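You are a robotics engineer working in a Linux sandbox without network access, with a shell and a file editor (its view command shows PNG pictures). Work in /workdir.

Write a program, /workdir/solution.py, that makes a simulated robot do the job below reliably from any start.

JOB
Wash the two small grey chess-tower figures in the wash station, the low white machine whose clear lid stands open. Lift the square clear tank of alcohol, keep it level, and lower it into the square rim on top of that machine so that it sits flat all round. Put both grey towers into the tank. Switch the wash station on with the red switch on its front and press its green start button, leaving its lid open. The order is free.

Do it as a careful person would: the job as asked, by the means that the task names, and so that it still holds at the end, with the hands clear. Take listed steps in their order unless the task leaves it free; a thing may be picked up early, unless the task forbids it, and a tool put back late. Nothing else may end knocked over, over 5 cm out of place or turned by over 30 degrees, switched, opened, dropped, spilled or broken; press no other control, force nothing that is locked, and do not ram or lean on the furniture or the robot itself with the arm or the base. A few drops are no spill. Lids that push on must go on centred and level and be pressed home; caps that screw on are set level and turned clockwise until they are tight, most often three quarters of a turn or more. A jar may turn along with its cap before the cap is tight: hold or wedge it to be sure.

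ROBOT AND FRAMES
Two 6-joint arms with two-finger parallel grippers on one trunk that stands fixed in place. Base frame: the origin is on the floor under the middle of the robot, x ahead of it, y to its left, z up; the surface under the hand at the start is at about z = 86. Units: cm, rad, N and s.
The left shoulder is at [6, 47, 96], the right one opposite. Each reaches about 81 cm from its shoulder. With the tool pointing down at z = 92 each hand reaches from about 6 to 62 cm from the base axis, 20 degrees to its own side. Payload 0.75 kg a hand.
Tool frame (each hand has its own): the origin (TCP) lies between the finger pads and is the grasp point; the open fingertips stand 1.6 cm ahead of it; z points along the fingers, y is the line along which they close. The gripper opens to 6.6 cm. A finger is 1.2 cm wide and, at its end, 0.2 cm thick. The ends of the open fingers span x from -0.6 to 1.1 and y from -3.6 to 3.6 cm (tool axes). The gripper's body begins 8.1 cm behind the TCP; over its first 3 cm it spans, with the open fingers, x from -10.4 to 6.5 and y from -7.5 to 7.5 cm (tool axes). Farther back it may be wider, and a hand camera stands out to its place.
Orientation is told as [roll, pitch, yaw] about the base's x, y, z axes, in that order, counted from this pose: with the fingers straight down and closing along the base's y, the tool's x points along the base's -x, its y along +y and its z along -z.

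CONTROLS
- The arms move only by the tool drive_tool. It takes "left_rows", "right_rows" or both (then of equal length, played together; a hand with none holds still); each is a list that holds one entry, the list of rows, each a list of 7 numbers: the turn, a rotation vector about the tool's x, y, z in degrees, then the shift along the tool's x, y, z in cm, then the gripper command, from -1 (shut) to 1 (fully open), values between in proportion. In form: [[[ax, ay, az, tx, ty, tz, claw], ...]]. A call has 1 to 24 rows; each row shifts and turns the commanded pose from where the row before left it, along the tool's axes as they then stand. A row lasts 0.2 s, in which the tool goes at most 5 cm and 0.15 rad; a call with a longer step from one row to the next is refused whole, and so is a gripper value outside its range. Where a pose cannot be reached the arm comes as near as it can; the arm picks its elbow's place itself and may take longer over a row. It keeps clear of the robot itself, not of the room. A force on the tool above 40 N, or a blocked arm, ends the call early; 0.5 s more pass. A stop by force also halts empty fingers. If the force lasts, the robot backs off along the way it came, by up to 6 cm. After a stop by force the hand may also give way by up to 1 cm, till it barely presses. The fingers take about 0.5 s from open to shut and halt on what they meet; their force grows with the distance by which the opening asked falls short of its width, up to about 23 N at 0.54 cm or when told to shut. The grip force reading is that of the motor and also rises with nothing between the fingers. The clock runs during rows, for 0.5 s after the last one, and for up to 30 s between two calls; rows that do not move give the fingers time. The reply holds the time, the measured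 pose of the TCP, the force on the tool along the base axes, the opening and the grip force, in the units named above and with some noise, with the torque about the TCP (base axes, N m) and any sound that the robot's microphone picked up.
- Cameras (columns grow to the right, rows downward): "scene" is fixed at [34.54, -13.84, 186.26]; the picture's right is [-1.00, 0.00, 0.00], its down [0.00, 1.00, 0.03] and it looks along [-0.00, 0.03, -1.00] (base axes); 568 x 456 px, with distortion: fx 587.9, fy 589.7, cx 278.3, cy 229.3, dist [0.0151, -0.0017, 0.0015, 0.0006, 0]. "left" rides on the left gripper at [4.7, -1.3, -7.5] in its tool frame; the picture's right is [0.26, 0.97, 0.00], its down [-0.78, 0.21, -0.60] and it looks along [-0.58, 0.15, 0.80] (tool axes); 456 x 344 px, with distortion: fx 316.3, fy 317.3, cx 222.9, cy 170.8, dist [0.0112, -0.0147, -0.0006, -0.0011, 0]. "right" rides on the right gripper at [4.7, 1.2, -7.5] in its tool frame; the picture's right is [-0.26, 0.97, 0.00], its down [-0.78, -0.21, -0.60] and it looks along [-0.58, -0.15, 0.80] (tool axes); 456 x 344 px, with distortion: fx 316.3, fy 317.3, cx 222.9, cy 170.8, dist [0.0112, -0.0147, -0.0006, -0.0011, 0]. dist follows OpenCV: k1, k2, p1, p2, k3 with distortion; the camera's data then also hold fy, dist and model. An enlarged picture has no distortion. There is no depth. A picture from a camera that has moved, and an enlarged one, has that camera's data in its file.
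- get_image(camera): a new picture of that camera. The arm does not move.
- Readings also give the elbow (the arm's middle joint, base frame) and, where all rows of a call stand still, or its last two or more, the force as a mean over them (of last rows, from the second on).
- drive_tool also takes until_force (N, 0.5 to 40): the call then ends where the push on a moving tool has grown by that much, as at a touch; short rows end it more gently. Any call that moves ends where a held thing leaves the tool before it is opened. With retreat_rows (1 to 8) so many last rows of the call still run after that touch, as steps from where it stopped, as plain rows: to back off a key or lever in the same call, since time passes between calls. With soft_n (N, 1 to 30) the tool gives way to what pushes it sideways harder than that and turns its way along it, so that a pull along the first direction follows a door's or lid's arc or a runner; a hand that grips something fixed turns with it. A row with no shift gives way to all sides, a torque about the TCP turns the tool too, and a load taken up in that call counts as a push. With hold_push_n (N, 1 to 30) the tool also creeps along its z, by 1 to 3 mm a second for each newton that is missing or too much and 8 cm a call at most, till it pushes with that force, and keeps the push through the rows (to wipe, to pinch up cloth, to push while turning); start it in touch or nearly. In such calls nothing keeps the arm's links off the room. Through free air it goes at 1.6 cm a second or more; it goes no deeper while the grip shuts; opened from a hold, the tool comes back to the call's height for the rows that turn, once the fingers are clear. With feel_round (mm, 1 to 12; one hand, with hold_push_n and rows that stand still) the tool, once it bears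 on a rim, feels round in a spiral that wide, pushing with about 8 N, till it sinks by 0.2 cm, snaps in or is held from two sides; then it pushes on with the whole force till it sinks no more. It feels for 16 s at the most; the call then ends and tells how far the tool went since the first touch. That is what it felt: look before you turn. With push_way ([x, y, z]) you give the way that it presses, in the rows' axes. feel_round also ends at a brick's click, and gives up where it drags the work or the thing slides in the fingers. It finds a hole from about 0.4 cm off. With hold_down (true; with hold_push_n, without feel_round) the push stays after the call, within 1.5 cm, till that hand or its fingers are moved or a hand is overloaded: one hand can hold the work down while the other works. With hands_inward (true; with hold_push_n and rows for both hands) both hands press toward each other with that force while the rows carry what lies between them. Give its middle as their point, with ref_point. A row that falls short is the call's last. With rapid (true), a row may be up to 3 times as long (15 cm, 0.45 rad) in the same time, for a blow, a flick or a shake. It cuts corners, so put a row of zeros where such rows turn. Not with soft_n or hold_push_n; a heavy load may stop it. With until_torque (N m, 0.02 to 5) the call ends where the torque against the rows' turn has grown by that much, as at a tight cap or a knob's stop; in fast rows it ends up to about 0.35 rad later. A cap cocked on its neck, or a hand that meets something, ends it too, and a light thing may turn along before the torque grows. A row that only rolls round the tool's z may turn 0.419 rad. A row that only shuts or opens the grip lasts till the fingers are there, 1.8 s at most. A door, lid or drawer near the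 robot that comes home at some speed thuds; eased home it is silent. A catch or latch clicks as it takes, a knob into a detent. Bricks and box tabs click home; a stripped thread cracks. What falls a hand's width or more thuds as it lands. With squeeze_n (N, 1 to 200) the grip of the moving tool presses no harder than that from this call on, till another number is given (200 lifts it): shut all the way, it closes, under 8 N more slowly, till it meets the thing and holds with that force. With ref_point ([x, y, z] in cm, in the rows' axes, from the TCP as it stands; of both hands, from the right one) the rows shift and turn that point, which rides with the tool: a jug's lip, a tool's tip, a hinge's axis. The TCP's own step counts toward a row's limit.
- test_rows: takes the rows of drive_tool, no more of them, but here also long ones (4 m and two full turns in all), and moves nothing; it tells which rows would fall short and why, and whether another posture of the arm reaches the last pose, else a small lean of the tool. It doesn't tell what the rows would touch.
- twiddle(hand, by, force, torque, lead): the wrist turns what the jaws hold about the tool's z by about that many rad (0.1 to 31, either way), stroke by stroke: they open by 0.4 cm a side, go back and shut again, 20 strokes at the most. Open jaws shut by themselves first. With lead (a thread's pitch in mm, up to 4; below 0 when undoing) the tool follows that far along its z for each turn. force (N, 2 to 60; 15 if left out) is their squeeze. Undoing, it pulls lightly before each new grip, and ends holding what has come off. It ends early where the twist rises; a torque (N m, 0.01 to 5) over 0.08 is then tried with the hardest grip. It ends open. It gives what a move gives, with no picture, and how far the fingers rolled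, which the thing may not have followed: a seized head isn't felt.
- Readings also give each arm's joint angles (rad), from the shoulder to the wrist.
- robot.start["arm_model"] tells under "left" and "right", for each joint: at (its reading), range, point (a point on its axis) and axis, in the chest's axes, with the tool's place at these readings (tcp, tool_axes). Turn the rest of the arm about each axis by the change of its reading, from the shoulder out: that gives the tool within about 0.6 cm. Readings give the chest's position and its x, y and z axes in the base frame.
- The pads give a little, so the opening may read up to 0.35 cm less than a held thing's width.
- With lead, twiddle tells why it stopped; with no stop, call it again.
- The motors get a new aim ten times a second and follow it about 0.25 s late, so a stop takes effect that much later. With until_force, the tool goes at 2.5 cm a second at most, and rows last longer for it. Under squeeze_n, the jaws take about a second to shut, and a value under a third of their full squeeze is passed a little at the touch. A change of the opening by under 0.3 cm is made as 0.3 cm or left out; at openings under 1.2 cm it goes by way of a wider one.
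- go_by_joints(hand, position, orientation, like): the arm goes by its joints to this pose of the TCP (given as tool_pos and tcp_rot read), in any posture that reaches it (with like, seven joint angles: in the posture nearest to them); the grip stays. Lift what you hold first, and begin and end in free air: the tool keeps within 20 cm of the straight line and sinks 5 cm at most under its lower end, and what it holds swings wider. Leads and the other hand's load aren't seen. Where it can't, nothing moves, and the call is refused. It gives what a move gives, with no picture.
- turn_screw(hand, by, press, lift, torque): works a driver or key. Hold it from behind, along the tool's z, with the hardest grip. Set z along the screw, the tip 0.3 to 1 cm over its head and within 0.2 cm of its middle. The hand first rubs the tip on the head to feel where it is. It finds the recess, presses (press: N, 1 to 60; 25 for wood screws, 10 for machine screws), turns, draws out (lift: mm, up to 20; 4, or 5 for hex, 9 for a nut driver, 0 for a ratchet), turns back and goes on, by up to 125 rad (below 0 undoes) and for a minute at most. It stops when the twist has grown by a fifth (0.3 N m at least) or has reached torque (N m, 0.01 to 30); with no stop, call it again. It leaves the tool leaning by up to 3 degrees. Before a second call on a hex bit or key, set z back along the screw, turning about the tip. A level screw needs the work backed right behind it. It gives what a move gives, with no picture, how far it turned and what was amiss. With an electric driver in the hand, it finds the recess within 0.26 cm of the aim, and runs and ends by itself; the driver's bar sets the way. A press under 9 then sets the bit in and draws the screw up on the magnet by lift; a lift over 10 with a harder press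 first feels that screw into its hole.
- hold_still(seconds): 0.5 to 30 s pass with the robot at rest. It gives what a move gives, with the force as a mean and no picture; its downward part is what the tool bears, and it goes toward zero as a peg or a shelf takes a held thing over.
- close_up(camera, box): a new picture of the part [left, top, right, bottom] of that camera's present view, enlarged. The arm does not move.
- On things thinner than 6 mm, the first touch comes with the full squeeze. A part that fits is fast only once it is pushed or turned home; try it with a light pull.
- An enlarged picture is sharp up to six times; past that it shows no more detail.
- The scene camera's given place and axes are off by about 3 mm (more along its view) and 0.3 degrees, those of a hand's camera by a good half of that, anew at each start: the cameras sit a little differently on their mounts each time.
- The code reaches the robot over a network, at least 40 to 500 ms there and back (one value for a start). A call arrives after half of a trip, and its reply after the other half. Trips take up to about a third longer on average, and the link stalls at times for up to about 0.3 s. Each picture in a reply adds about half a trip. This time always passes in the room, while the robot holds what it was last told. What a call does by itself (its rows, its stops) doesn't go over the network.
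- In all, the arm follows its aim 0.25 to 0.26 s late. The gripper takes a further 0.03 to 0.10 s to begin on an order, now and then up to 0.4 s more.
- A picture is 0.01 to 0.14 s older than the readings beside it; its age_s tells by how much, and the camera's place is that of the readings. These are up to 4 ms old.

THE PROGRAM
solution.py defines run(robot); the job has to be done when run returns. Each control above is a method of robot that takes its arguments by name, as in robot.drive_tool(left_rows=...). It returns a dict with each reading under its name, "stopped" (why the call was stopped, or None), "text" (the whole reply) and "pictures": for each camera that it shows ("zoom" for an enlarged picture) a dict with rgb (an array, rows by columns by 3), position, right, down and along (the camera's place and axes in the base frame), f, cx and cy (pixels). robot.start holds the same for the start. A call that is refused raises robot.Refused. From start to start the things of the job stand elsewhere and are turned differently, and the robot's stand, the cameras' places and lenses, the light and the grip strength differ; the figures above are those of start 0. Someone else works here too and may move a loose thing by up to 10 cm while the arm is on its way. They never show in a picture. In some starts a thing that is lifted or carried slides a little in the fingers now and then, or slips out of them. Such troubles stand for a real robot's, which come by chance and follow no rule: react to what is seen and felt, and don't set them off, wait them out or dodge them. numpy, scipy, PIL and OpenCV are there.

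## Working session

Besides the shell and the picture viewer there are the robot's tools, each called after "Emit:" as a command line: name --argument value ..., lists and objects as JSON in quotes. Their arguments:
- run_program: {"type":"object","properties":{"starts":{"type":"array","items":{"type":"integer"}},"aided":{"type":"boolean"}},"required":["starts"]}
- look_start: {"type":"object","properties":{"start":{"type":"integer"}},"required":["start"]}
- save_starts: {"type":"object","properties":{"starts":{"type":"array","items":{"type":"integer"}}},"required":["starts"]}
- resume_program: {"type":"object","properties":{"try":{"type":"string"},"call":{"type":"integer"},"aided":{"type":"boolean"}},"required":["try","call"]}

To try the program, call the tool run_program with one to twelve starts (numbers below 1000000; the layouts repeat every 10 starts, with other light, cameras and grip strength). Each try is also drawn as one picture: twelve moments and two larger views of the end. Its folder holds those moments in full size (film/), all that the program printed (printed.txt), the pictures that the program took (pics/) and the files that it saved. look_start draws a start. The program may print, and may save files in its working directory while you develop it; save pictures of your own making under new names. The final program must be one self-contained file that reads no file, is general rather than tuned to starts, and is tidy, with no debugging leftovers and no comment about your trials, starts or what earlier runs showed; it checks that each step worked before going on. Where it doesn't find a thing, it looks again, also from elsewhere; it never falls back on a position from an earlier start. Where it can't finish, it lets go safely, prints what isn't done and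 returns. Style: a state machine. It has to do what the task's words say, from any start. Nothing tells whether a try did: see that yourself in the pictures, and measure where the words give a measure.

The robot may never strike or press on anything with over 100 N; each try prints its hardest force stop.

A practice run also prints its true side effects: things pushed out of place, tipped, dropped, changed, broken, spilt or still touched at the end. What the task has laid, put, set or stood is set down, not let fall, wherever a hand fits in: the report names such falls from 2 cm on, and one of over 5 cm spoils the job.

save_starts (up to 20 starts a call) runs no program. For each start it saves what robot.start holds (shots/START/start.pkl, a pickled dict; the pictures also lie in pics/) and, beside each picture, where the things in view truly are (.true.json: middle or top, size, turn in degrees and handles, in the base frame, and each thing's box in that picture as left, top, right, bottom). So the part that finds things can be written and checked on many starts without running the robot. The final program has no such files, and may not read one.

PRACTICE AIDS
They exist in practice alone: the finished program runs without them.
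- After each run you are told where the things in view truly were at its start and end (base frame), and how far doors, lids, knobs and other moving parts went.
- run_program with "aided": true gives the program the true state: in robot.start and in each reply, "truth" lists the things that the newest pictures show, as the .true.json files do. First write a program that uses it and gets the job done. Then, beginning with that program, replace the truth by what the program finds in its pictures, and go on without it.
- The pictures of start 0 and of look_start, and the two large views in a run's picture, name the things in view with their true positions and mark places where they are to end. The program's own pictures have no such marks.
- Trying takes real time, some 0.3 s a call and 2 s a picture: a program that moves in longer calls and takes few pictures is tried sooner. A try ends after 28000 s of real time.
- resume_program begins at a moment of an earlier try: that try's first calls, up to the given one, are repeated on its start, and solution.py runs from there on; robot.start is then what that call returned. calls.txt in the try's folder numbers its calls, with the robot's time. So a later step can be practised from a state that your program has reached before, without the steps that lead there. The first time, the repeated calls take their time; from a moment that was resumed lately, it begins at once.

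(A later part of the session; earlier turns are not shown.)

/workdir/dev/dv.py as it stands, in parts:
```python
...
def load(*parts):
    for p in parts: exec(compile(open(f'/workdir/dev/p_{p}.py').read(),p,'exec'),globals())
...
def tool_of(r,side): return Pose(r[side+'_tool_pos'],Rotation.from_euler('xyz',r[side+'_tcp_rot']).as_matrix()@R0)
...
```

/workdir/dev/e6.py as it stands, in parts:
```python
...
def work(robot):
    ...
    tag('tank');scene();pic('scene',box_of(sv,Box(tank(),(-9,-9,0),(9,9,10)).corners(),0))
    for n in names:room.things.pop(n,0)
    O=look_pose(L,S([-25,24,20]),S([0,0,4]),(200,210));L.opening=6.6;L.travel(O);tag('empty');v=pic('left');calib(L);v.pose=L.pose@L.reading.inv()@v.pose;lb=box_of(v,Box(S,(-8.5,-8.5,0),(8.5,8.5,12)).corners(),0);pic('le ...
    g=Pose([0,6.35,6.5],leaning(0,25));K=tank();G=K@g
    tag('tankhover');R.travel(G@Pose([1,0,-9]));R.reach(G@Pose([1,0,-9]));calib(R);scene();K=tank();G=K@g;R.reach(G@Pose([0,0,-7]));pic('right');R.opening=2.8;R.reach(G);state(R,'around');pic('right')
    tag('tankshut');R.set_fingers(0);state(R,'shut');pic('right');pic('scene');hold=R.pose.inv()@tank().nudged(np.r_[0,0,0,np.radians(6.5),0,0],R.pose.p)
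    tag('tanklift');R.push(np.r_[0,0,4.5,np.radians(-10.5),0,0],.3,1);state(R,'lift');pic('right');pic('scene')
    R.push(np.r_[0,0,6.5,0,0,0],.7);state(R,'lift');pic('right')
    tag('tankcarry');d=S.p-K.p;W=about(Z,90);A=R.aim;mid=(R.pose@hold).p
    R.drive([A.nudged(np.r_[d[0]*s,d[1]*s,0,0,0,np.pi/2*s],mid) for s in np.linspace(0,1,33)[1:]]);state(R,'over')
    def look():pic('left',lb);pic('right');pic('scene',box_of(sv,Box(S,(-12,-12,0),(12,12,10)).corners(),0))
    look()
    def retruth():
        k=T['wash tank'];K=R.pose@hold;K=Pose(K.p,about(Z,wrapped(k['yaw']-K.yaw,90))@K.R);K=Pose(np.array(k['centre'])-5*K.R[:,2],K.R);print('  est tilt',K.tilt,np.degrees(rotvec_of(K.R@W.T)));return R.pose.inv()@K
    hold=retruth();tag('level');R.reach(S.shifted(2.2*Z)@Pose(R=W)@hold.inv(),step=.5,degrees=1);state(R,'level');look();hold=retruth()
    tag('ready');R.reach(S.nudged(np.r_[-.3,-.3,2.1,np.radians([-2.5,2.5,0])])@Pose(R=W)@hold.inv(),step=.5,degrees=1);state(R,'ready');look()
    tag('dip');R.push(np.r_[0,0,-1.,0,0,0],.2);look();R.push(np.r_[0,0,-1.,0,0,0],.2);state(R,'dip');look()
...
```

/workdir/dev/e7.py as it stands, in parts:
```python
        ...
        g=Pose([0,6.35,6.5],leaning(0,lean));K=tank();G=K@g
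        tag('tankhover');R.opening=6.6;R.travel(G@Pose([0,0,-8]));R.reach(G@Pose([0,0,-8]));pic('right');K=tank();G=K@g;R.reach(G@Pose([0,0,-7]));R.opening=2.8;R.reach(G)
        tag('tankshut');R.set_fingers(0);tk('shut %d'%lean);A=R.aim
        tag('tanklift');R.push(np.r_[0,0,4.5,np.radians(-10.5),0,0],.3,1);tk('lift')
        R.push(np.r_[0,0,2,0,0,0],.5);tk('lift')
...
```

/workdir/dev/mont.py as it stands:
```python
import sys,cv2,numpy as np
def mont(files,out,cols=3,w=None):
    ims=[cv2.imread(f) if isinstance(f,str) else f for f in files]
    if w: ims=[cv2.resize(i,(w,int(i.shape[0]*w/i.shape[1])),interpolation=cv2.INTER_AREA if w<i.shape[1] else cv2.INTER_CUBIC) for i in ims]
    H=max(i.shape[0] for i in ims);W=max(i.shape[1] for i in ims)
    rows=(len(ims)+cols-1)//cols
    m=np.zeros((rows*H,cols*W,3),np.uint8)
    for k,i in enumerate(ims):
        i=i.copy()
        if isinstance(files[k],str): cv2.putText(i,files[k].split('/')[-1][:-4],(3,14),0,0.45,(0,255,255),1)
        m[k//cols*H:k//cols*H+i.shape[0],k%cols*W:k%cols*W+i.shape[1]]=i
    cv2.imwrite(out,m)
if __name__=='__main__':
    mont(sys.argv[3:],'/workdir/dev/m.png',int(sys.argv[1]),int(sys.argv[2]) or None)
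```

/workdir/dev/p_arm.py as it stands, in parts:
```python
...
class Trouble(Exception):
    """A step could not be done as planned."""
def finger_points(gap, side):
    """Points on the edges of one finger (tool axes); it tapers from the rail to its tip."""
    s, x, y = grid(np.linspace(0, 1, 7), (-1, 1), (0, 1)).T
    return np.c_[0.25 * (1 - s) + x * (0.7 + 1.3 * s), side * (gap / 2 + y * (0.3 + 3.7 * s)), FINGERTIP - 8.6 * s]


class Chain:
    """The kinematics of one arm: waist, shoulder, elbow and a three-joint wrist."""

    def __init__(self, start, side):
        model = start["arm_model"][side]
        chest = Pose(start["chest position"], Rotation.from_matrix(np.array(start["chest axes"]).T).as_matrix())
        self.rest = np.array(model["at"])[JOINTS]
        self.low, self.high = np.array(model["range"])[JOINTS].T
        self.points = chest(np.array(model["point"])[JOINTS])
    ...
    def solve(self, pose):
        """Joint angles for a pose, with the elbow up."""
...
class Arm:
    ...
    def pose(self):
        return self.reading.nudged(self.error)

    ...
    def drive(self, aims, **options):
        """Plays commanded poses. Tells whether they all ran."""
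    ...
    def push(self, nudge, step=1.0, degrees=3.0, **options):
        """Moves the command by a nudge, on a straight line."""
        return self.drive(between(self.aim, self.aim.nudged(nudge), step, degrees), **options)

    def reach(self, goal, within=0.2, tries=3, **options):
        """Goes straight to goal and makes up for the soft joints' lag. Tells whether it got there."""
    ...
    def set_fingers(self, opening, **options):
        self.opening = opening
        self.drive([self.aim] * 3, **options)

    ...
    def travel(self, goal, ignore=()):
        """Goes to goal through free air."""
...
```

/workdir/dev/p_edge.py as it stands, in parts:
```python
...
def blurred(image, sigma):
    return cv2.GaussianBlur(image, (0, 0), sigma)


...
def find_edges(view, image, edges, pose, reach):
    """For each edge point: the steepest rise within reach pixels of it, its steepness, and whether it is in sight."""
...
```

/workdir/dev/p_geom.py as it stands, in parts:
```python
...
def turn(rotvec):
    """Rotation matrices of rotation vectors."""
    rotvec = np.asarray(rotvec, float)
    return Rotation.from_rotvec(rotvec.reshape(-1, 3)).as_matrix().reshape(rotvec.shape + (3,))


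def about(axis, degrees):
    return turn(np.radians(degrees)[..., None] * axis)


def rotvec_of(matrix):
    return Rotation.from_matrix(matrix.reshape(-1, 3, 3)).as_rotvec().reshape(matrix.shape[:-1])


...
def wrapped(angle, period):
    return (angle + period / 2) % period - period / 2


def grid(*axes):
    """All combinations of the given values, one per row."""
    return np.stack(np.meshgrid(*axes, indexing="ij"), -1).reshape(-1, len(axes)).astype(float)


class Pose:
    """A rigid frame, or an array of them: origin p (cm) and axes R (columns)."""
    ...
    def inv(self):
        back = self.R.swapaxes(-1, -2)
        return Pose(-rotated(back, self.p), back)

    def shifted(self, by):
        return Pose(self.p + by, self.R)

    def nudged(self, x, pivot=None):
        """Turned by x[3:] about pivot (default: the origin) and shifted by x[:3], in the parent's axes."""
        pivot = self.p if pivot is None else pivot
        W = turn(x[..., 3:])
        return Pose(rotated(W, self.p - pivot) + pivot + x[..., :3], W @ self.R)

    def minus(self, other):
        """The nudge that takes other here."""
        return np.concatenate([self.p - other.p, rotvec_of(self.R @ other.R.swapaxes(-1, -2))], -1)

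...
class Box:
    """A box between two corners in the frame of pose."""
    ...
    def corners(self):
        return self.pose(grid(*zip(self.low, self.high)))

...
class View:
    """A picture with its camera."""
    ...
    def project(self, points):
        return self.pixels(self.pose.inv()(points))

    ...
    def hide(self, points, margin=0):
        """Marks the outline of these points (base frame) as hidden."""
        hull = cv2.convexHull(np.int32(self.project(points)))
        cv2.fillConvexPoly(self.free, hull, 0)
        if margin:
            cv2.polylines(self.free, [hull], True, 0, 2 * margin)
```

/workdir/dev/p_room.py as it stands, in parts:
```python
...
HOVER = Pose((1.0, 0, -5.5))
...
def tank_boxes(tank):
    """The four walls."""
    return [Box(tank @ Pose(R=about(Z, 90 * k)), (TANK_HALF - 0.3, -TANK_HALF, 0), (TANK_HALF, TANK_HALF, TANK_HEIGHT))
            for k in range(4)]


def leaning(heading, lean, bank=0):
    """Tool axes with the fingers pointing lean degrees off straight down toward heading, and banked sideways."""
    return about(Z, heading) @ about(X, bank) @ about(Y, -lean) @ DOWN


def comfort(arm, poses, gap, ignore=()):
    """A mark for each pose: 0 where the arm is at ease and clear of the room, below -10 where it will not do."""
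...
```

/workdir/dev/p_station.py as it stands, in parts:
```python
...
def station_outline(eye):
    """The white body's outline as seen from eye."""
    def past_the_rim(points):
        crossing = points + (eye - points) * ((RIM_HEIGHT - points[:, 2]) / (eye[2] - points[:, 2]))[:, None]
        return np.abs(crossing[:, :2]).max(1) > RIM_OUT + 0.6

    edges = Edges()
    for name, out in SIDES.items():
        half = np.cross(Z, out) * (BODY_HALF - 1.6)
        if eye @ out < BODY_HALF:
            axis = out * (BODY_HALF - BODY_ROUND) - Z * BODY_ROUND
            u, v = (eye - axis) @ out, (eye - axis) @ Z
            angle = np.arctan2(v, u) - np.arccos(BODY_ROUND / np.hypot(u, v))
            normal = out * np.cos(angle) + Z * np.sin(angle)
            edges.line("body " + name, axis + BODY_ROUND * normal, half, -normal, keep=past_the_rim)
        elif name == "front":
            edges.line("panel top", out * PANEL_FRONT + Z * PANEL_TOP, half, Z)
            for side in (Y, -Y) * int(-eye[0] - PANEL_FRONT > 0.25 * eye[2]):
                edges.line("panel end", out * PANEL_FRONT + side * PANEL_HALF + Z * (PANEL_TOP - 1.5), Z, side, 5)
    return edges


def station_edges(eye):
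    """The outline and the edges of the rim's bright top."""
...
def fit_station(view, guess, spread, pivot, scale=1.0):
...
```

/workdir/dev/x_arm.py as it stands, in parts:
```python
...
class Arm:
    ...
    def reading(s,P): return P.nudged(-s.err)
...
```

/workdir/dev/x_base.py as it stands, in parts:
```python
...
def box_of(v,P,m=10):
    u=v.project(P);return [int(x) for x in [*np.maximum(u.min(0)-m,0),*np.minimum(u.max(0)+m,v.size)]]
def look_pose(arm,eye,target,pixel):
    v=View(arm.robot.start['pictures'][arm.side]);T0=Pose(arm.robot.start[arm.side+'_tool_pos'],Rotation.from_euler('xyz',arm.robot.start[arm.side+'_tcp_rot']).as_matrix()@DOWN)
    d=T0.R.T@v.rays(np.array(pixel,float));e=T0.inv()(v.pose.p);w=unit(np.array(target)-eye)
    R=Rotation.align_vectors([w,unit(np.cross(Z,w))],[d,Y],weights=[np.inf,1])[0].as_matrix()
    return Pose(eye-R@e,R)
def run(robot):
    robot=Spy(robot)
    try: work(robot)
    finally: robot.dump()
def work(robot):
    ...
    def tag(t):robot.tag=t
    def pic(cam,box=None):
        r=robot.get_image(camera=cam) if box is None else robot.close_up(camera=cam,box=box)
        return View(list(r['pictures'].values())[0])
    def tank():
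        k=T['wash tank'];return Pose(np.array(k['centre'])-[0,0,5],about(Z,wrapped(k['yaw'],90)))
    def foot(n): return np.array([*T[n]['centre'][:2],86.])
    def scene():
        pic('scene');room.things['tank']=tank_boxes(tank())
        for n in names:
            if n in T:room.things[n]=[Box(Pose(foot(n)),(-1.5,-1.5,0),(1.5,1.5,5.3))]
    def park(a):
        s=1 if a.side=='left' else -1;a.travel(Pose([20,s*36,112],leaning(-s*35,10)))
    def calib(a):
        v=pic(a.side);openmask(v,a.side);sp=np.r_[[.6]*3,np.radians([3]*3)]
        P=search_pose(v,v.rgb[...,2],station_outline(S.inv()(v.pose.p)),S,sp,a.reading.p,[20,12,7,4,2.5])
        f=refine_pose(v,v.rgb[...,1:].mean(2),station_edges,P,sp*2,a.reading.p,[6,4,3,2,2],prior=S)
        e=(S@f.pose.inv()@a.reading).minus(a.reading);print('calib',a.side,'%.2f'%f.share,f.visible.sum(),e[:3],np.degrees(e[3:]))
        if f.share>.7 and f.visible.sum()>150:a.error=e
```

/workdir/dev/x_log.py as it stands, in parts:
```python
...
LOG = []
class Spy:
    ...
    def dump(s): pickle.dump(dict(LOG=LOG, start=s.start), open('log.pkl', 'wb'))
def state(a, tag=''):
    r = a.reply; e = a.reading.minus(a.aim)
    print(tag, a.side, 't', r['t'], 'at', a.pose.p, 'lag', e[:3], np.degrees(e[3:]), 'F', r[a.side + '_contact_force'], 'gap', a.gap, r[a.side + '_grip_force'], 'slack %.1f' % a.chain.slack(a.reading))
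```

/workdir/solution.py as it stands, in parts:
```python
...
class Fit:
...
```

View /workdir/dev/m.png

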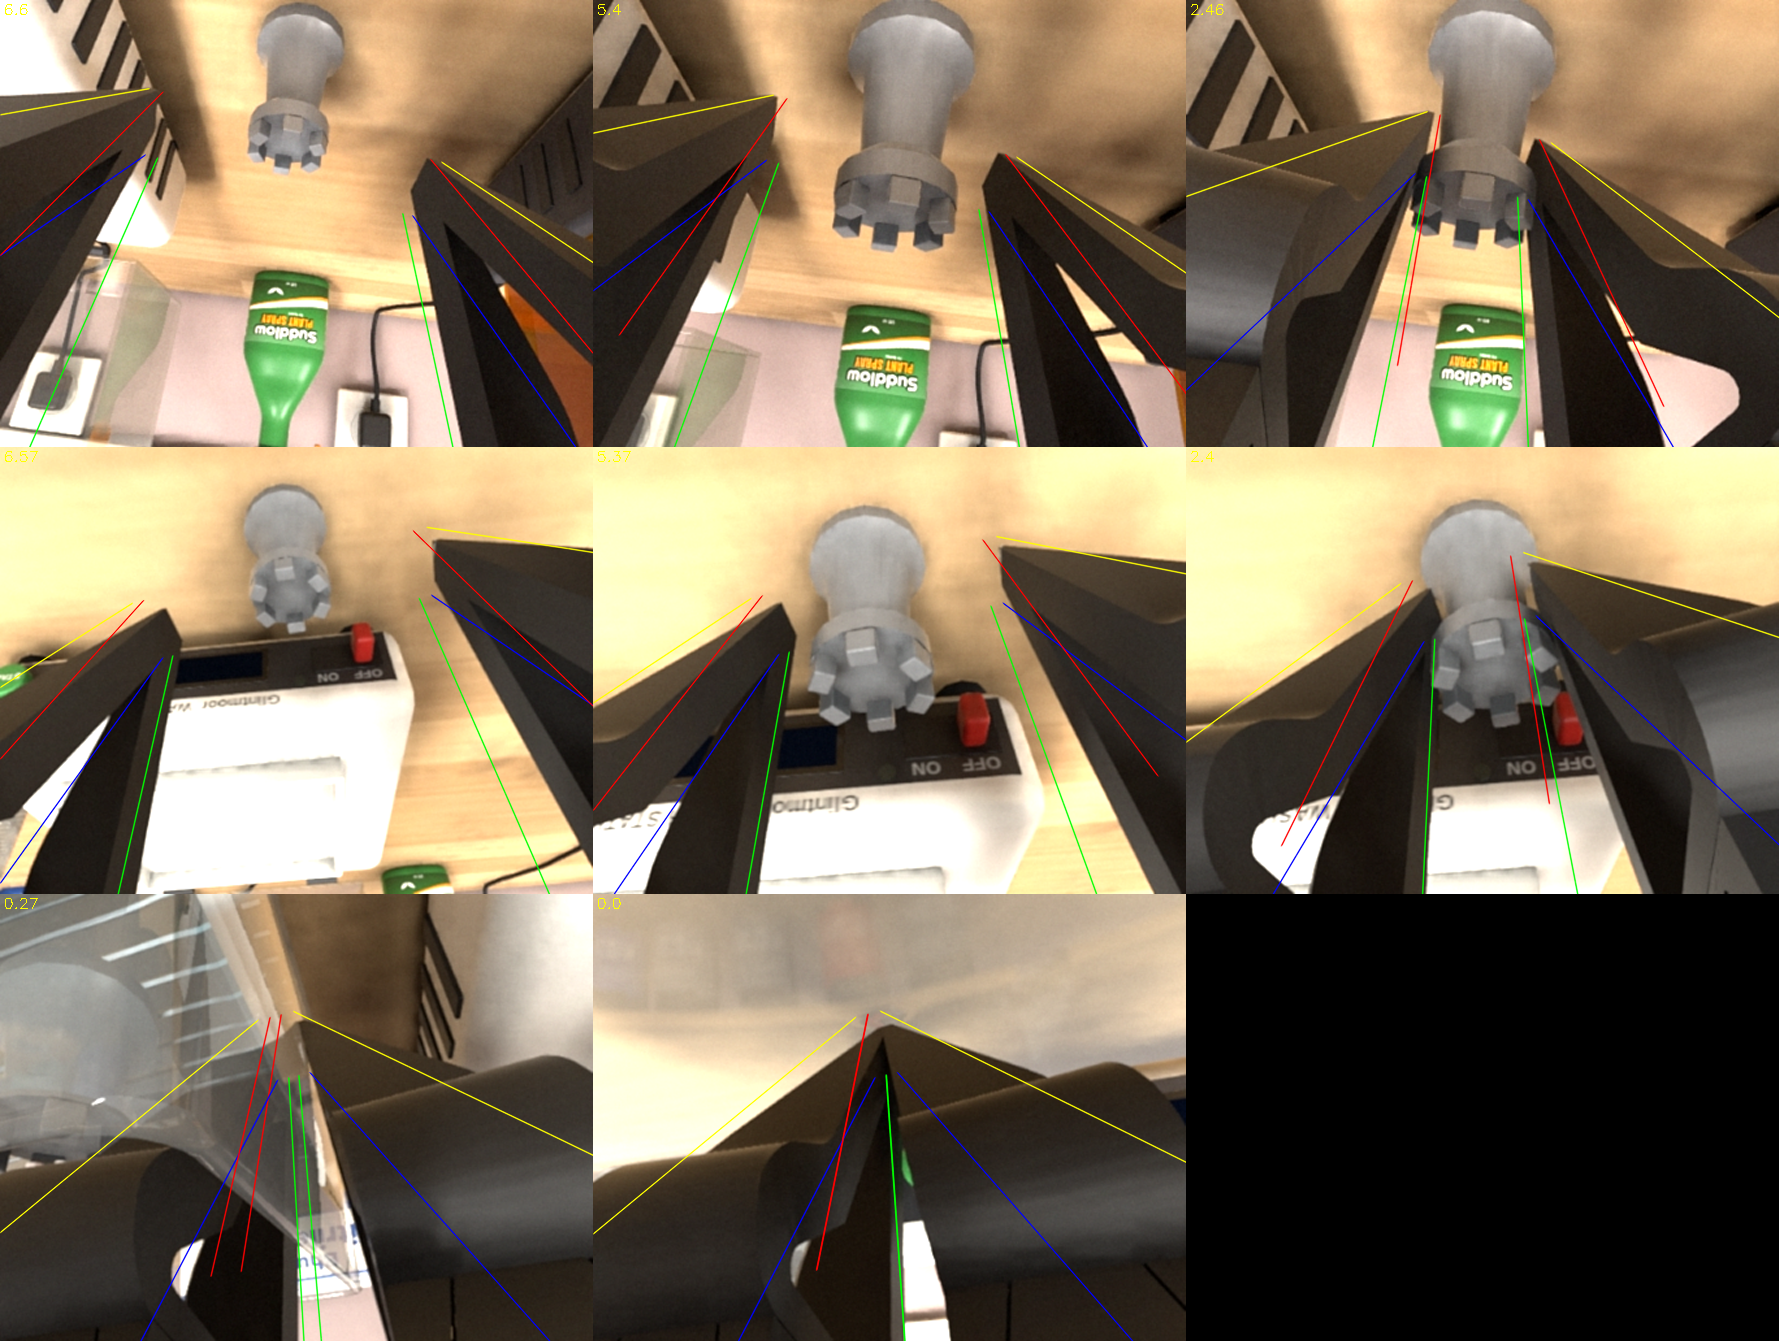

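```bash
cd /workdir/dev; python - <<'E'
s=open('p_arm.py').read()
s=s.replace("x * (0.7 + 1.3 * s)","x * (0.8 + 1.2 * s)")
s=s.replace('''class Chain:''','''def hide_fingers(view, tool, gap):
    """Masks the fingers in a picture of their own hand's camera."""
    for side in (1, -1):
        points = finger_points(gap, side)
        view.hide(tool(np.vstack([points[points[:, 2] > -5], (1.5, side * (gap / 2 + 6), -1.5)])), 0.03 * view.f[0])


class Chain:''')
open('p_arm.py','w').write(s)
s=open('p_geom.py').read()
s=s.replace("cv2.polylines(self.free, [hull], True, 0, 2 * margin)","cv2.polylines(self.free, [hull], True, 0, int(2 * margin))")
open('p_geom.py','w').write(s)
E
cat > b4.py <<'E'
from dv import *
import dv
D=[]
for k in(0,4,7):
    for l in pickle.load(open(f'/workdir/runs/004_start{k}/log.pkl','rb'))['LOG']:
        side=l['side'];v=View(l['r']['pictures'][side]);T=tool_of(l['last'],side);hide_fingers(v,T,6.6);D.append((k,side,v,T))
S=Pose([51,-8,92]);sp=np.r_[[.6]*3,np.radians([3]*3)];F=[]
t0=time.time()
for k,side,v,T in D:
    f=fit_station(v,S,sp,T.p);e=(S@f.pose.inv()@T).minus(T)
    if k==4:print(k,side,'%.2f'%f.share,f.visible.sum(),e[:3],np.degrees(e[3:]),'doubt',f.doubt[:3],np.degrees(f.doubt[3:]))
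    if f.share>.8 and f.visible.sum()>90:F.append((v,T,f))
print(len(F),len(D),time.time()-t0)
names=['BODY_ROUND','RIM_OUT','RIM_IN','RIM_HEIGHT','PANEL_FRONT','PANEL_HALF','PANEL_TOP']
for it in range(3):
    H=np.eye(7)/.3**2;g=np.zeros(7);rs=[]
    for j,(v,T,f) in enumerate(F):
        white=v.rgb[...,1:].mean(2);im=blurred(white/np.percentile(white,98),.7)
        f=Fit(v,im,station_edges,f.pose,S,2*sp,T.p,(3,2),.012);F[j]=(v,T,f);eye=f.pose.inv()(v.pose.p);E=station_edges(eye)
        found,n,st,vis=find_edges(v,im,E,f.pose,3);m=lambda P,pose:((v.project(pose(P))-found)*n).sum(1);r=m(E.points,f.pose);J=[];ok=True
        for nm in names:
            setattr(dv,nm,getattr(dv,nm)+1e-4);E2=station_edges(eye);setattr(dv,nm,getattr(dv,nm)-1e-4);J.append((m(E2.points,f.pose)-r)/1e-4)
        for e in np.eye(6):J.append((m(E.points,f.pose.nudged(1e-4*e,T.p))-r)/1e-4)
        J=np.array(J);w=(st>.012)/(1+(r/.8)**2)**2/4;A=J*w@J.T;b=J@(w*r);A[7:,7:]+=np.diag((2*sp)**-2.)
        K=A[:7,7:]@np.linalg.inv(A[7:,7:]);H+=A[:7,:7]-K@A[7:,:7];g+=b[:7]-K@b[7:];rs+=list(r[st>.012])
    d=-np.linalg.solve(H,g)
    for nm,x in zip(names,d):setattr(dv,nm,getattr(dv,nm)+x)
    print({nm:round(float(getattr(dv,nm)),3) for nm in names},np.sqrt(np.diag(np.linalg.inv(H))),np.median(np.abs(rs)),np.mean([f.share for _,_,f in F]))
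E
python b4.py
```

```text
4 right 0.98 187 [0.31 0.39 0.18] [-0.08 -0.61  0.11] doubt [0.1  0.3  0.14] [0.63 0.33 0.31]
4 right 0.98 179 [0.25 0.31 0.14] [-0.13 -0.68  0.13] doubt [0.11 0.31 0.15] [0.63 0.36 0.32]
4 right 0.87 133 [0.16 0.06 0.01] [-0.2  -0.93  0.3 ] doubt [0.05 0.15 0.14] [0.56 0.34 0.27]
4 right 0.87 142 [0.07 0.06 0.07] [ 0.13 -1.16  0.31] doubt [0.07 0.17 0.12] [0.54 0.35 0.29]
4 right 0.95 132 [0.12 0.21 0.39] [ 0.09 -0.48  0.47] doubt [0.09 0.29 0.18] [0.61 0.33 0.37]
4 right 0.95 165 [0.2  0.24 0.39] [ 0.09 -0.43  0.37] doubt [0.1  0.32 0.18] [0.61 0.33 0.37]
4 right 0.76 140 [-0.    0.   -0.14] [ 0.54 -1.53  1.17] doubt [0.12 0.2  0.14] [0.43 0.3  0.43]
4 right 0.89 132 [-0.77  0.19  0.31] [ 0.81 -1.11  1.25] doubt [0.15 0.27 0.17] [0.42 0.33 0.55]
4 right 0.89 170 [ 0.47 -0.16  0.08] [ 0.76 -0.64  0.66] doubt [0.11 0.17 0.3 ] [0.51 0.45 0.3 ]
4 right 0.95 174 [ 0.42 -0.13  0.12] [ 0.66 -0.63  0.65] doubt [0.1  0.15 0.3 ] [0.48 0.42 0.3 ]
4 right 0.85 183 [ 0.41  0.09 -0.25] [ 0.74 -1.34  0.12] doubt [0.2  0.07 0.22] [0.34 0.54 0.34]
4 right 0.85 182 [ 0.34  0.1  -0.23] [ 0.65 -1.41  0.06] doubt [0.19 0.07 0.2 ] [0.3  0.51 0.36]
4 right 0.84 98 [ 0.35 -0.05  0.11] [ 0.48 -1.36  0.15] doubt [0.24 0.3  0.13] [0.65 0.7  0.58]
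4 right 0.84 109 [ 0.12  0.18 -0.04] [ 0.32 -2.   -0.57] doubt [0.19 0.13 0.14] [0.43 0.61 0.45]
4 right 0.93 146 [ 0.26  0.21 -0.3 ] [ 0.42 -1.72 -0.23] doubt [0.19 0.15 0.32] [0.42 0.48 0.39]
4 right 0.95 149 [ 0.24  0.24 -0.36] [ 0.45 -1.72 -0.24] doubt [0.2  0.14 0.27] [0.35 0.48 0.39]
4 right 0.97 118 [ 0.46  0.07 -0.25] [ 0.51 -1.56  0.37] doubt [0.14 0.2  0.25] [0.44 0.45 0.32]
4 right 0.94 127 [ 0.45  0.05 -0.19] [ 0.47 -1.56  0.39] doubt [0.12 0.18 0.21] [0.38 0.39 0.31]
4 left 0.93 191 [ 0.56 -0.43 -0.08] [ 0.79 -2.62 -1.59] doubt [0.11 0.12 0.32] [0.41 0.39 0.3 ]
4 left 0.92 189 [ 0.5  -0.48 -0.1 ] [ 0.73 -2.51 -1.24] doubt [0.11 0.11 0.31] [0.41 0.39 0.29]
4 left 0.92 189 [ 0.5  -0.49 -0.1 ] [ 0.7  -2.49 -1.22] doubt [0.11 0.11 0.31] [0.41 0.39 0.29]
4 left 0.91 207 [ 0.3  -0.56 -0.01] [ 1.06 -2.95 -1.03] doubt [0.13 0.12 0.28] [0.41 0.42 0.28]
4 left 0.90 184 [ 0.29 -0.61  0.23] [ 1.25 -3.83 -2.62] doubt [0.14 0.12 0.18] [0.34 0.31 0.27]
4 left 0.89 157 [ 0.39 -0.63  0.15] [ 1.16 -3.87 -2.55] doubt [0.2  0.14 0.26] [0.44 0.33 0.34]
4 left 0.96 168 [ 0.23 -0.58  0.64] [ 1.01 -2.29 -0.82] doubt [0.09 0.21 0.25] [0.47 0.38 0.31]
4 left 0.94 179 [ 0.25 -0.62  0.65] [ 1.07 -2.58 -1.4 ] doubt [0.09 0.19 0.24] [0.43 0.34 0.3 ]
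4 left 0.97 144 [ 0.3  -0.5  -0.15] [ 1.6  -3.67 -1.98] doubt [0.12 0.11 0.21] [0.4  0.37 0.27]
4 left 0.95 156 [ 0.31 -0.5  -0.1 ] [ 1.73 -3.73 -2.06] doubt [0.1  0.1  0.19] [0.33 0.34 0.26]
82 84 29.573402881622314
{'BODY_ROUND': 1.195, 'RIM_OUT': 7.048, 'RIM_IN': 6.686, 'RIM_HEIGHT': 1.069, 'PANEL_FRONT': 10.662, 'PANEL_HALF': 9.679, 'PANEL_TOP': -1.479} [0.12 0.01 0.01 0.06 0.03 0.03 0.07] 0.1330515789403843 0.924388416079568
{'BODY_ROUND': 1.313, 'RIM_OUT': 7.062, 'RIM_IN': 6.698, 'RIM_HEIGHT': 0.983, 'PANEL_FRONT': 10.695, 'PANEL_HALF': 9.679, 'PANEL_TOP': -1.503} [0.12 0.01 0.01 0.05 0.03 0.02 0.06] 0.12890774848578807 0.9459427653764925
{'BODY_ROUND': 1.373, 'RIM_OUT': 7.071, 'RIM_IN': 6.706, 'RIM_HEIGHT': 0.934, 'PANEL_FRONT': 10.715, 'PANEL_HALF': 9.682, 'PANEL_TOP': -1.524} [0.11 0.02 0.01 0.05 0.02 0.02 0.06] 0.12436428418735251 0.9523078519178577
```

```bash
cd /workdir/dev; sed -i 's/^RIM_OUT.*/RIM_OUT, RIM_IN, RIM_HEIGHT = 7.07, 6.7, 1.2/; s/^PANEL_FRONT.*/PANEL_FRONT, PANEL_HALF, PANEL_TOP = 10.7, 9.7, -1.3/; s/^BODY_HALF, BODY_ROUND, BODY_HEIGHT.*/BODY_HALF, BODY_ROUND, BODY_HEIGHT = 10.5, 1.2, 6.0/' p_station.py
sed -e "s/'RIM_HEIGHT',/'BODY_TOP',/; s/if k==4:print/if 0:print/; s/range(3)/range(6)/; s/^import dv/import dv;dv.BODY_TOP=0.1;exec(open('p_station.py').read().replace('- Z * BODY_ROUND','+Z*(BODY_TOP-BODY_ROUND)'),dv.__dict__);station_edges=dv.station_edges;fit_station=dv.fit_station/" b4.py > b4b.py; python b4b.py
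```

```text
80 84 33.13364839553833
{'BODY_ROUND': 1.335, 'RIM_OUT': 7.075, 'RIM_IN': 6.709, 'BODY_TOP': 0.219, 'PANEL_FRONT': 10.719, 'PANEL_HALF': 9.687, 'PANEL_TOP': -1.255} [0.14 0.02 0.01 0.07 0.03 0.02 0.03] 0.11101330199047092 0.9198802334758387
{'BODY_ROUND': 1.416, 'RIM_OUT': 7.077, 'RIM_IN': 6.711, 'BODY_TOP': 0.287, 'PANEL_FRONT': 10.724, 'PANEL_HALF': 9.684, 'PANEL_TOP': -1.248} [0.14 0.02 0.01 0.06 0.03 0.02 0.03] 0.11206942959883859 0.94966312956782
{'BODY_ROUND': 1.464, 'RIM_OUT': 7.077, 'RIM_IN': 6.711, 'BODY_TOP': 0.328, 'PANEL_FRONT': 10.725, 'PANEL_HALF': 9.683, 'PANEL_TOP': -1.247} [0.13 0.02 0.01 0.06 0.03 0.02 0.03] 0.11699014313324817 0.9618637592251555
{'BODY_ROUND': 1.495, 'RIM_OUT': 7.077, 'RIM_IN': 6.711, 'BODY_TOP': 0.355, 'PANEL_FRONT': 10.725, 'PANEL_HALF': 9.682, 'PANEL_TOP': -1.247} [0.13 0.02 0.01 0.06 0.03 0.02 0.03] 0.11977031836323881 0.9656728741781645
{'BODY_ROUND': 1.519, 'RIM_OUT': 7.077, 'RIM_IN': 6.711, 'BODY_TOP': 0.375, 'PANEL_FRONT': 10.724, 'PANEL_HALF': 9.681, 'PANEL_TOP': -1.247} [0.13 0.02 0.01 0.06 0.03 0.02 0.03] 0.12010963509303454 0.9670736664885233
{'BODY_ROUND': 1.537, 'RIM_OUT': 7.077, 'RIM_IN': 6.711, 'BODY_TOP': 0.39, 'PANEL_FRONT': 10.724, 'PANEL_HALF': 9.68, 'PANEL_TOP': -1.248} [0.13 0.02 0.01 0.06 0.03 0.02 0.03] 0.11979471740392136 0.9669366894851368
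```

```bash
cd /workdir/dev; sed -i 's/^RIM_OUT.*/RIM_OUT, RIM_IN, RIM_HEIGHT = 7.08, 6.71, 1.2/; s/^PANEL_FRONT.*/PANEL_FRONT, PANEL_HALF, PANEL_TOP = 10.72, 9.68, -1.25/; s/^BODY_HALF, BODY_ROUND, BODY_HEIGHT.*/BODY_HALF, BODY_HEIGHT = 10.5, 6.0\nROUND_RADIUS, ROUND_LEVEL = 1.55, -1.15/; s/axis = out \* (BODY_HALF - BODY_ROUND) - Z \* BODY_ROUND/axis = out * (BODY_HALF - ROUND_RADIUS) + Z * ROUND_LEVEL/; s/BODY_ROUND/ROUND_RADIUS/g' p_station.py
sed -i 's/^TANK_HALF.*/TANK_HALF, TANK_HEIGHT, TANK_GRID = 6.5, 10.0, 2.55/' p_room.py
python - <<'E'
s=open('x_base.py').read()
a=s.index("    def calib(a):")
s=s[:a]+'''    def calib(a):
        v=pic(a.side);hide_fingers(v,a.reading,a.gap);sp=np.r_[[.6]*3,np.radians([3]*3)]
        f=fit_station(v,S,sp,a.reading.p)
        e=(S@f.pose.inv()@a.reading).minus(a.reading);print('calib',a.side,'%.2f'%f.share,f.visible.sum(),e[:3],np.degrees(e[3:]))
        if f.share>.85 and f.visible.sum()>90 and f.doubt[:3].max()<.4:a.error=e
'''
s=s.replace("    finally: robot.dump()","    except Trouble as e: print('TROUBLE',e)\n    finally: robot.dump();open('notes.txt','w').write(''.join(OUT));sys.stdout.write(''.join(l[:150].rstrip()+'\\n' for l in OUT if l.startswith(('MOVED','TROUBLE','SLIP','   !'))))")
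s=s.replace("def run(robot):","import sys,io\nOUT=[]\ndef print(*a):OUT.append(' '.join(str(x) for x in a)+'\\n')\ndef run(robot):")
open('x_base.py','w').write(s)
E
cat > e9.py <<'E'
    def zoom(B):pic('scene',box_of(sv,B.corners(),0))
    def tankzoom():zoom(Box(tank(),(-10,-10,0),(10,10,10)))
    tag('park');park(R);park(L);scene();zoom(Box(S,(-12,-12,-6),(12,12,1)));tankzoom()
    for n in names:zoom(Box(Pose(foot(n)),(-5,-5,0),(5,5,5)))
    for a,s in((L,1),(R,-1)):
        tag('calib');a.travel(look_pose(a,S([-20,10*s,21]),S([-2,0,0]),(225,170)));calib(a);park(a)
    def choose(a,n,leans,banks):
        c=grid(np.arange(-180,180,10),leans,banks);P=Pose(foot(n)+4.5*Z,leaning(*c.T))
        m=np.minimum(comfort(a,P,5.4,[n]),comfort(a,P@HOVER,6.6,[n]))-abs(c[:,1]-5)*.02-abs(c[:,2])*.06;i=np.argmax(m);print('choose',a.side,n,c[i],m[i]);return c[i],m[i]
    def pick(a,n,c):
        if T[n]['tilt']>20:raise Trouble('lying')
        tag('hover');G=Pose(foot(n)+4.5*Z,leaning(*c));a.opening=6.6;a.travel(G@HOVER);a.reach(G@HOVER);calib(a);pic('scene')
        if np.linalg.norm(G.p-foot(n)-4.5*Z)>1.5:print('MOVED',n,G.p,foot(n));return False
        G=Pose(foot(n)+4.5*Z,G.R);a.opening=5.4;tag('around');a.reach(G);state(a,'around');pic(a.side);room.things.pop(n)
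        tag('shut');a.set_fingers(0);state(a,'shut');pic(a.side);a.held=a.pose.p[2]-86;a.load=a.pose.inv()(Box(Pose(foot(n)),(-1.3,-1.3,0),(1.3,1.3,5.3)).corners());a.rel=a.pose.inv()(T[n]['centre'])
        tag('lift');a.push(np.r_[0,0,6.,0,0,0]);state(a,'lift');return held(a,n)
    def held(a,n):
        pic(a.side);d=a.pose.inv()(T[n]['centre'])-a.rel;print('rel',d,T[n]['tilt'])
        if np.abs(d).max()>.45:print('SLIP',robot.tag,n,d,a.gap)
        if a.gap<1:a.load=np.zeros((0,3));a.set_fingers(6.6);pic(a.side);return False
        return True
    def put(a,n,P,up,wide):
        a.reach(P.shifted(up*Z));held(a,n);a.reach(P.shifted(.1*Z),step=.7);state(a,'put');held(a,n);a.set_fingers(wide);a.load=np.zeros((0,3));pic(a.side)
    for k,n in enumerate(sorted(names,key=lambda n:foot(n)[1])):
        for attempt in range(5):
            tag('survey');scene();c,m=choose(R,n,[0,10,18],[0])
            if m<-1.5:
                c,m=choose(L,n,[-10,0,10,20,30,40,50],[-20,-10,0,10,20])
                if not pick(L,n,c):park(L);continue
                o=grid(np.arange(-100,1,20),[c[1]-8,c[1],c[1]+8],np.arange(-14,9,2));P=Pose(np.c_[o[:,2]*0+S.p[0]-16,o[:,2],o[:,2]*0+86+L.held],leaning(o[:,0],o[:,1],c[2]/2));ld,L.load=L.load,L.load[:0]
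                m=comfort(L,P,5.4)+comfort(R,Pose(P.p,leaning(60,8)),6.6)-abs(o[:,1]-c[1])*.1;i=np.argmax(m);print('relay',o[i],m[i]);L.load=ld
                tag('relay');L.travel(P[i].shifted(4*Z));put(L,n,P[i],3,5.4);L.reach(P[i]@HOVER,1);pic('left');park(L);continue
            if not pick(R,n,c):park(R);continue
            tag('dunk')
            for again in range(2):
                K=tank();P=Pose(K([2.2-4.4*k,-.6,TANK_GRID+R.held]),K.R@leaning(0,min(c[1],10)));R.travel(P.shifted(9.5*Z));scene();tankzoom()
                if np.linalg.norm(tank().p-K.p)<1:break
                print('MOVED tank',K.p,tank().p)
            put(R,n,P,9,3.8);R.push(np.r_[0,0,9.,0,0,0]);R.set_fingers(6.6);pic('right');park(R);tag('dunked');scene();tankzoom();break
    O=look_pose(L,S([-25,24,20]),S([0,0,4]),(200,210));L.opening=6.6;L.travel(O);tag('empty');calib(L);v=view_of_last();v.pose=L.pose@L.reading.inv()@v.pose;lb=box_of(v,Box(S,(-8.5,-8.5,0),(8.5,8.5,14)).corners(),0);pic('left',lb)
    g=Pose([0,6.35,6.5],leaning(0,23));W=Pose(R=about(Z,90))
    for attempt in range(4):
        scene();K=tank();G=K@g
        for n in names:room.things.pop(n,0)
        tag('tanklook');R.opening=6.6;R.travel(look_pose(R,K([-15,3,27]),K([0,3,6]),(225,110)));calib(R);scene()
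        for n in names:room.things.pop(n,0)
        tag('tankhover');R.travel(G@Pose([0,0,-8]));R.reach(G@Pose([0,0,-8]));pic('right');scene()
        if np.linalg.norm(tank().p-K.p)>1:print('MOVED tank',K.p,tank().p);park(R);continue
        R.opening=2.8;R.reach(G);state(R,'around')
        tag('tankshut');R.set_fingers(0);state(R,'shut');pic('right');g0=R.gap;A=R.aim;K=tank();hold=Pose(R=about(X,-7.3))@R.pose.inv()@K
        tag('tanklift');R.push(np.r_[0,0,4,np.radians(-6.7),np.radians(-2),np.radians(-2)],.3,1);state(R,'lift');pic('right')
        R.reach(K.shifted(10.3*Z)@hold.inv(),.5,2,step=.7);state(R,'lift');pic('right');pic('left');d=R.pose.inv()(T['wash tank']['centre'])-hold(5*Z);print('rel',d,T['wash tank']['tilt'])
        if np.abs(d).max()<.8:break
        print('SLIP tank',d,g0,R.gap)
        if np.abs(d).max()<1.5:break
        R.reach(K.shifted(-d[2]*-1*Z)@hold.inv(),.5,2,step=.7);R.set_fingers(2.8);R.push(np.r_[R.pose.R@[0,0,-8],0,0,0]);park(R)
    tag('tankcarry');d=S.p-K.p;A=R.aim;mid=(R.pose@hold).p
    R.drive([A.nudged(np.r_[d[0]*s,d[1]*s,0,0,0,(np.pi/2-np.radians(K.yaw))*s],mid) for s in np.linspace(0,1,33)[1:]]);state(R,'over')
    def look():pic('left',lb);zoom(Box(S,(-12,-12,0),(12,12,10)))
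    look();pic('right')
    def retruth():
        k=T['wash tank'];K=R.pose@hold;K=Pose(K.p,about(Z,wrapped(k['yaw']-K.yaw,90))@K.R);d=np.array(k['centre'])-K(5*Z);K=K.shifted(d);print('  est tilt',K.tilt,np.degrees(rotvec_of(K.R@W.R.T)),'true',k['tilt'],'shift',d)
        if np.abs(d).max()>.7:print('SLIP tank over',d,R.gap)
        return R.pose.inv()@K
    hold=retruth();tag('level');R.reach(S.shifted(2.4*Z)@W@hold.inv(),step=.5,degrees=1);state(R,'level');look();hold=retruth()
    tag('ready');R.reach(S.nudged(np.r_[-.3,-.3,2.1,np.radians([-2.5,2.5,0])])@W@hold.inv(),step=.5,degrees=1);state(R,'ready');look()
    tag('dip');R.push(np.r_[0,0,-1.,0,0,0],.2);look();R.push(np.r_[0,0,-1.,0,0,0],.2);state(R,'dip');look()
    tag('push');R.push(np.r_[.6,.6,0,0,0,0],.15);state(R,'push');look()
    E=S@W@(Pose(R=about(X,7.3))@hold).inv();E=Pose([*R.aim.p[:2],E.p[2]-R.error[2]],turn(-R.error[3:])@E.R);tag('down');R.push(E.minus(R.aim),.25,1);state(R,'down');look()
    R.set_fingers(2.8);R.push(np.r_[R.pose.R@[0,0,-8],0,0,0]);room.things['tank']=tank_boxes(S);R.opening=6.6;park(R);tag('clear');look();park(L)
    fb=Box(S,(-14,-11,-6),(-9,11,0))
    tag('switch');P=Pose(S([-12.7,10.6,-2.1]),leaning(0,40));R.travel(P@Pose([1,-2,-7]));R.reach(P@Pose([1,-2,-7]));calib(R);R.reach(P@Pose([0,0,-4]));pic('right');R.set_fingers(0);R.reach(P);state(R,'switch');pic('right')
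    for i in range(6):
        R.push(np.r_[0,-.7,0,0,0,0],.3);state(R,'slide');pic('right')
        if T['wash station power switch']['now']>1.35:break
    R.reach(P);R.reach(P@Pose([0,0,-6]),1);R.set_fingers(6.6);pic('right');zoom(fb)
    tag('button');P=Pose(S([-14.1,-7.9,-2.05]),leaning(0,40));R.reach(P@Pose([1,0,-6]));calib(R);R.reach(P@Pose([0,0,-3]));pic('right');R.set_fingers(0);R.reach(P);state(R,'button');pic('right')
    for i in range(6):
        R.push(np.r_[.6,0,0,0,0,0],.3);state(R,'press');pic('right')
        if T['wash station start button']['now']>.27:break
    R.reach(P);R.reach(P@Pose([3,0,-8]),1);R.set_fingers(6.6);tag('end');pic('right');zoom(fb);R.travel(Pose(S([-18,0,2]),leaning(0,40)));pic('right');park(R);look();look()
def view_of_last():return View(list(LOG[-1]['r']['pictures'].values())[0])
E
cat p_head.py p_geom.py p_edge.py p_station.py p_arm.py p_room.py x_log.py x_base.py e9.py > ../solution.py
```

```text
(no output)
```

Emit:
run_program --starts '[9]' --aided true

```text
start 9: the program ran to its end; ended at 255 s after 233 calls; force stops 0; side effects: none; picture: runs/011_start9/film.png
truly, at the start (base frame, cm): wash tank middle [47.0, -34.0, 91.0], turned 180.0 degrees; wash station tank seat top [51.0, -13.0, 92.0], turned -90.0 degrees; sticky tower figure middle [44.7, 10.4, 88.6], turned 75.0 degrees; washed tower figure middle [51.5, 2.5, 88.6], turned -69.0 degrees; wash station power switch middle [39.4, -4.6, 89.1], slid to 0.0 (shut 0.0, open 1.4); wash station start button middle [39.8, -20.9, 89.1], slid to -0.0 (shut 0.0, open 0.3); uv chamber power switch middle [38.7, 33.9, 89.1], slid to 0.0 (shut 0.0, open 1.4); uv chamber lid middle [49.9, 25.0, 101.7], turned to -0.0 degrees (shut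 0.0, open 92.0); model car body middle [36.0, 70.0, 88.0], turned -90.0 degrees; wash station middle [51.0, -13.0, 89.6], turned -90.0 degrees; resin printer power switch middle [39.1, -47.1, 89.1], slid to 0.0 (shut 0.0, open 1.4); uv chamber middle [50.0, 25.0, 96.0], turned -90.0 degrees; model car body middle [47.0, 70.0, 88.0], turned -90.0 degrees; resin printer lid middle [50.9, -55.5, 108.3], turned to -0.0 degrees (shut 0.0, open 92.0); uv chamber start button middle [39.1, 16.6, 89.1], slid to -0.0 (shut 0.0, open 0.3); wash station lid middle [68.8, -13.0, 102.9], turned to 92.0 degrees (shut 0.0, open 92.0)
truly, at the end (base frame, cm): wash tank middle [51.6, -12.8, 97.0], turned -88.0 degrees; wash station tank seat top [51.5, -13.0, 92.0], turned -88.0 degrees; sticky tower figure middle [52.5, -14.8, 97.2], turned 48.0 degrees; washed tower figure middle [52.2, -10.1, 97.2], turned -70.0 degrees; wash station power switch middle [39.6, -6.4, 89.1], slid to 1.4 (shut 0.0, open 1.4); wash station start button middle [40.6, -21.2, 89.1], slid to -0.0 (shut 0.0, open 0.3); uv chamber power switch middle [38.7, 33.9, 89.1], slid to 0.0 (shut 0.0, open 1.4); resin printer power switch middle [39.1, -47.1, 89.1], slid to 0.0 (shut 0.0, open 1.4); uv chamber lid middle [49.9, 25.0, 101.7], turned to -0.0 degrees (shut 0.0, open 92.0); uv chamber start button middle [39.1, 16.6, 89.1], slid to -0.0 (shut 0.0, open 0.3); resin printer lid middle [50.9, -55.5, 108.3], turned to -0.0 degrees (shut 0.0, open 92.0); uv chamber middle [50.0, 25.0, 96.0], turned -90.0 degrees; resin printer middle [51.0, -60.0, 101.0], turned -90.0 degrees; wash station middle [51.5, -13.0, 89.6], turned -88.0 degrees
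truly, parts that move: wash station power switch slides from 0 (shut) to 14 (open) mm: 0 at the start, 0 to 14 on the way, 14 at the end; wash station start button slides from 0 (shut) to 3 (open) mm: -0 at the start, -0 to 2.3 on the way, -0 at the end; uv chamber power switch slides from 0 (shut) to 14 (open) mm: 0 at the start, 0 to 0 on the way, 0 at the end; uv chamber lid turns from 0 (shut) to 92 (open) degrees: -0 at the start, -0 to -0 on the way, -0 at the end; resin printer power switch slides from 0 (shut) to 14 (open) mm: 0 at the start, 0 to 0 on the way, 0 at the end; resin printer lid turns from 0 (shut) to 92 (open) degrees: -0 at the start, -0 to -0 on the way, -0 at the end; uv chamber start button slides from 0 (shut) to 3 (open) mm: -0 at the start, -0 to -0 on the way, -0 at the end; wash station lid turns from 0 (shut) to 92 (open) degrees: 92 at the start, 92 to 92 on the way, 92 at the end
SLIP dunk washed tower figure [-0.14  0.23  0.7 ] 2.27
SLIP dunk washed tower figure [-0.22  0.02  0.72] 2.27
SLIP dunk sticky tower figure [-0.11  0.34  0.66] 2.42
SLIP dunk sticky tower figure [-0.11  0.11  0.6 ] 2.42
SLIP tank over [-0.32 -0.53  1.69] 0.38
   ! 217 button 241.7 None ['heard: click']
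```

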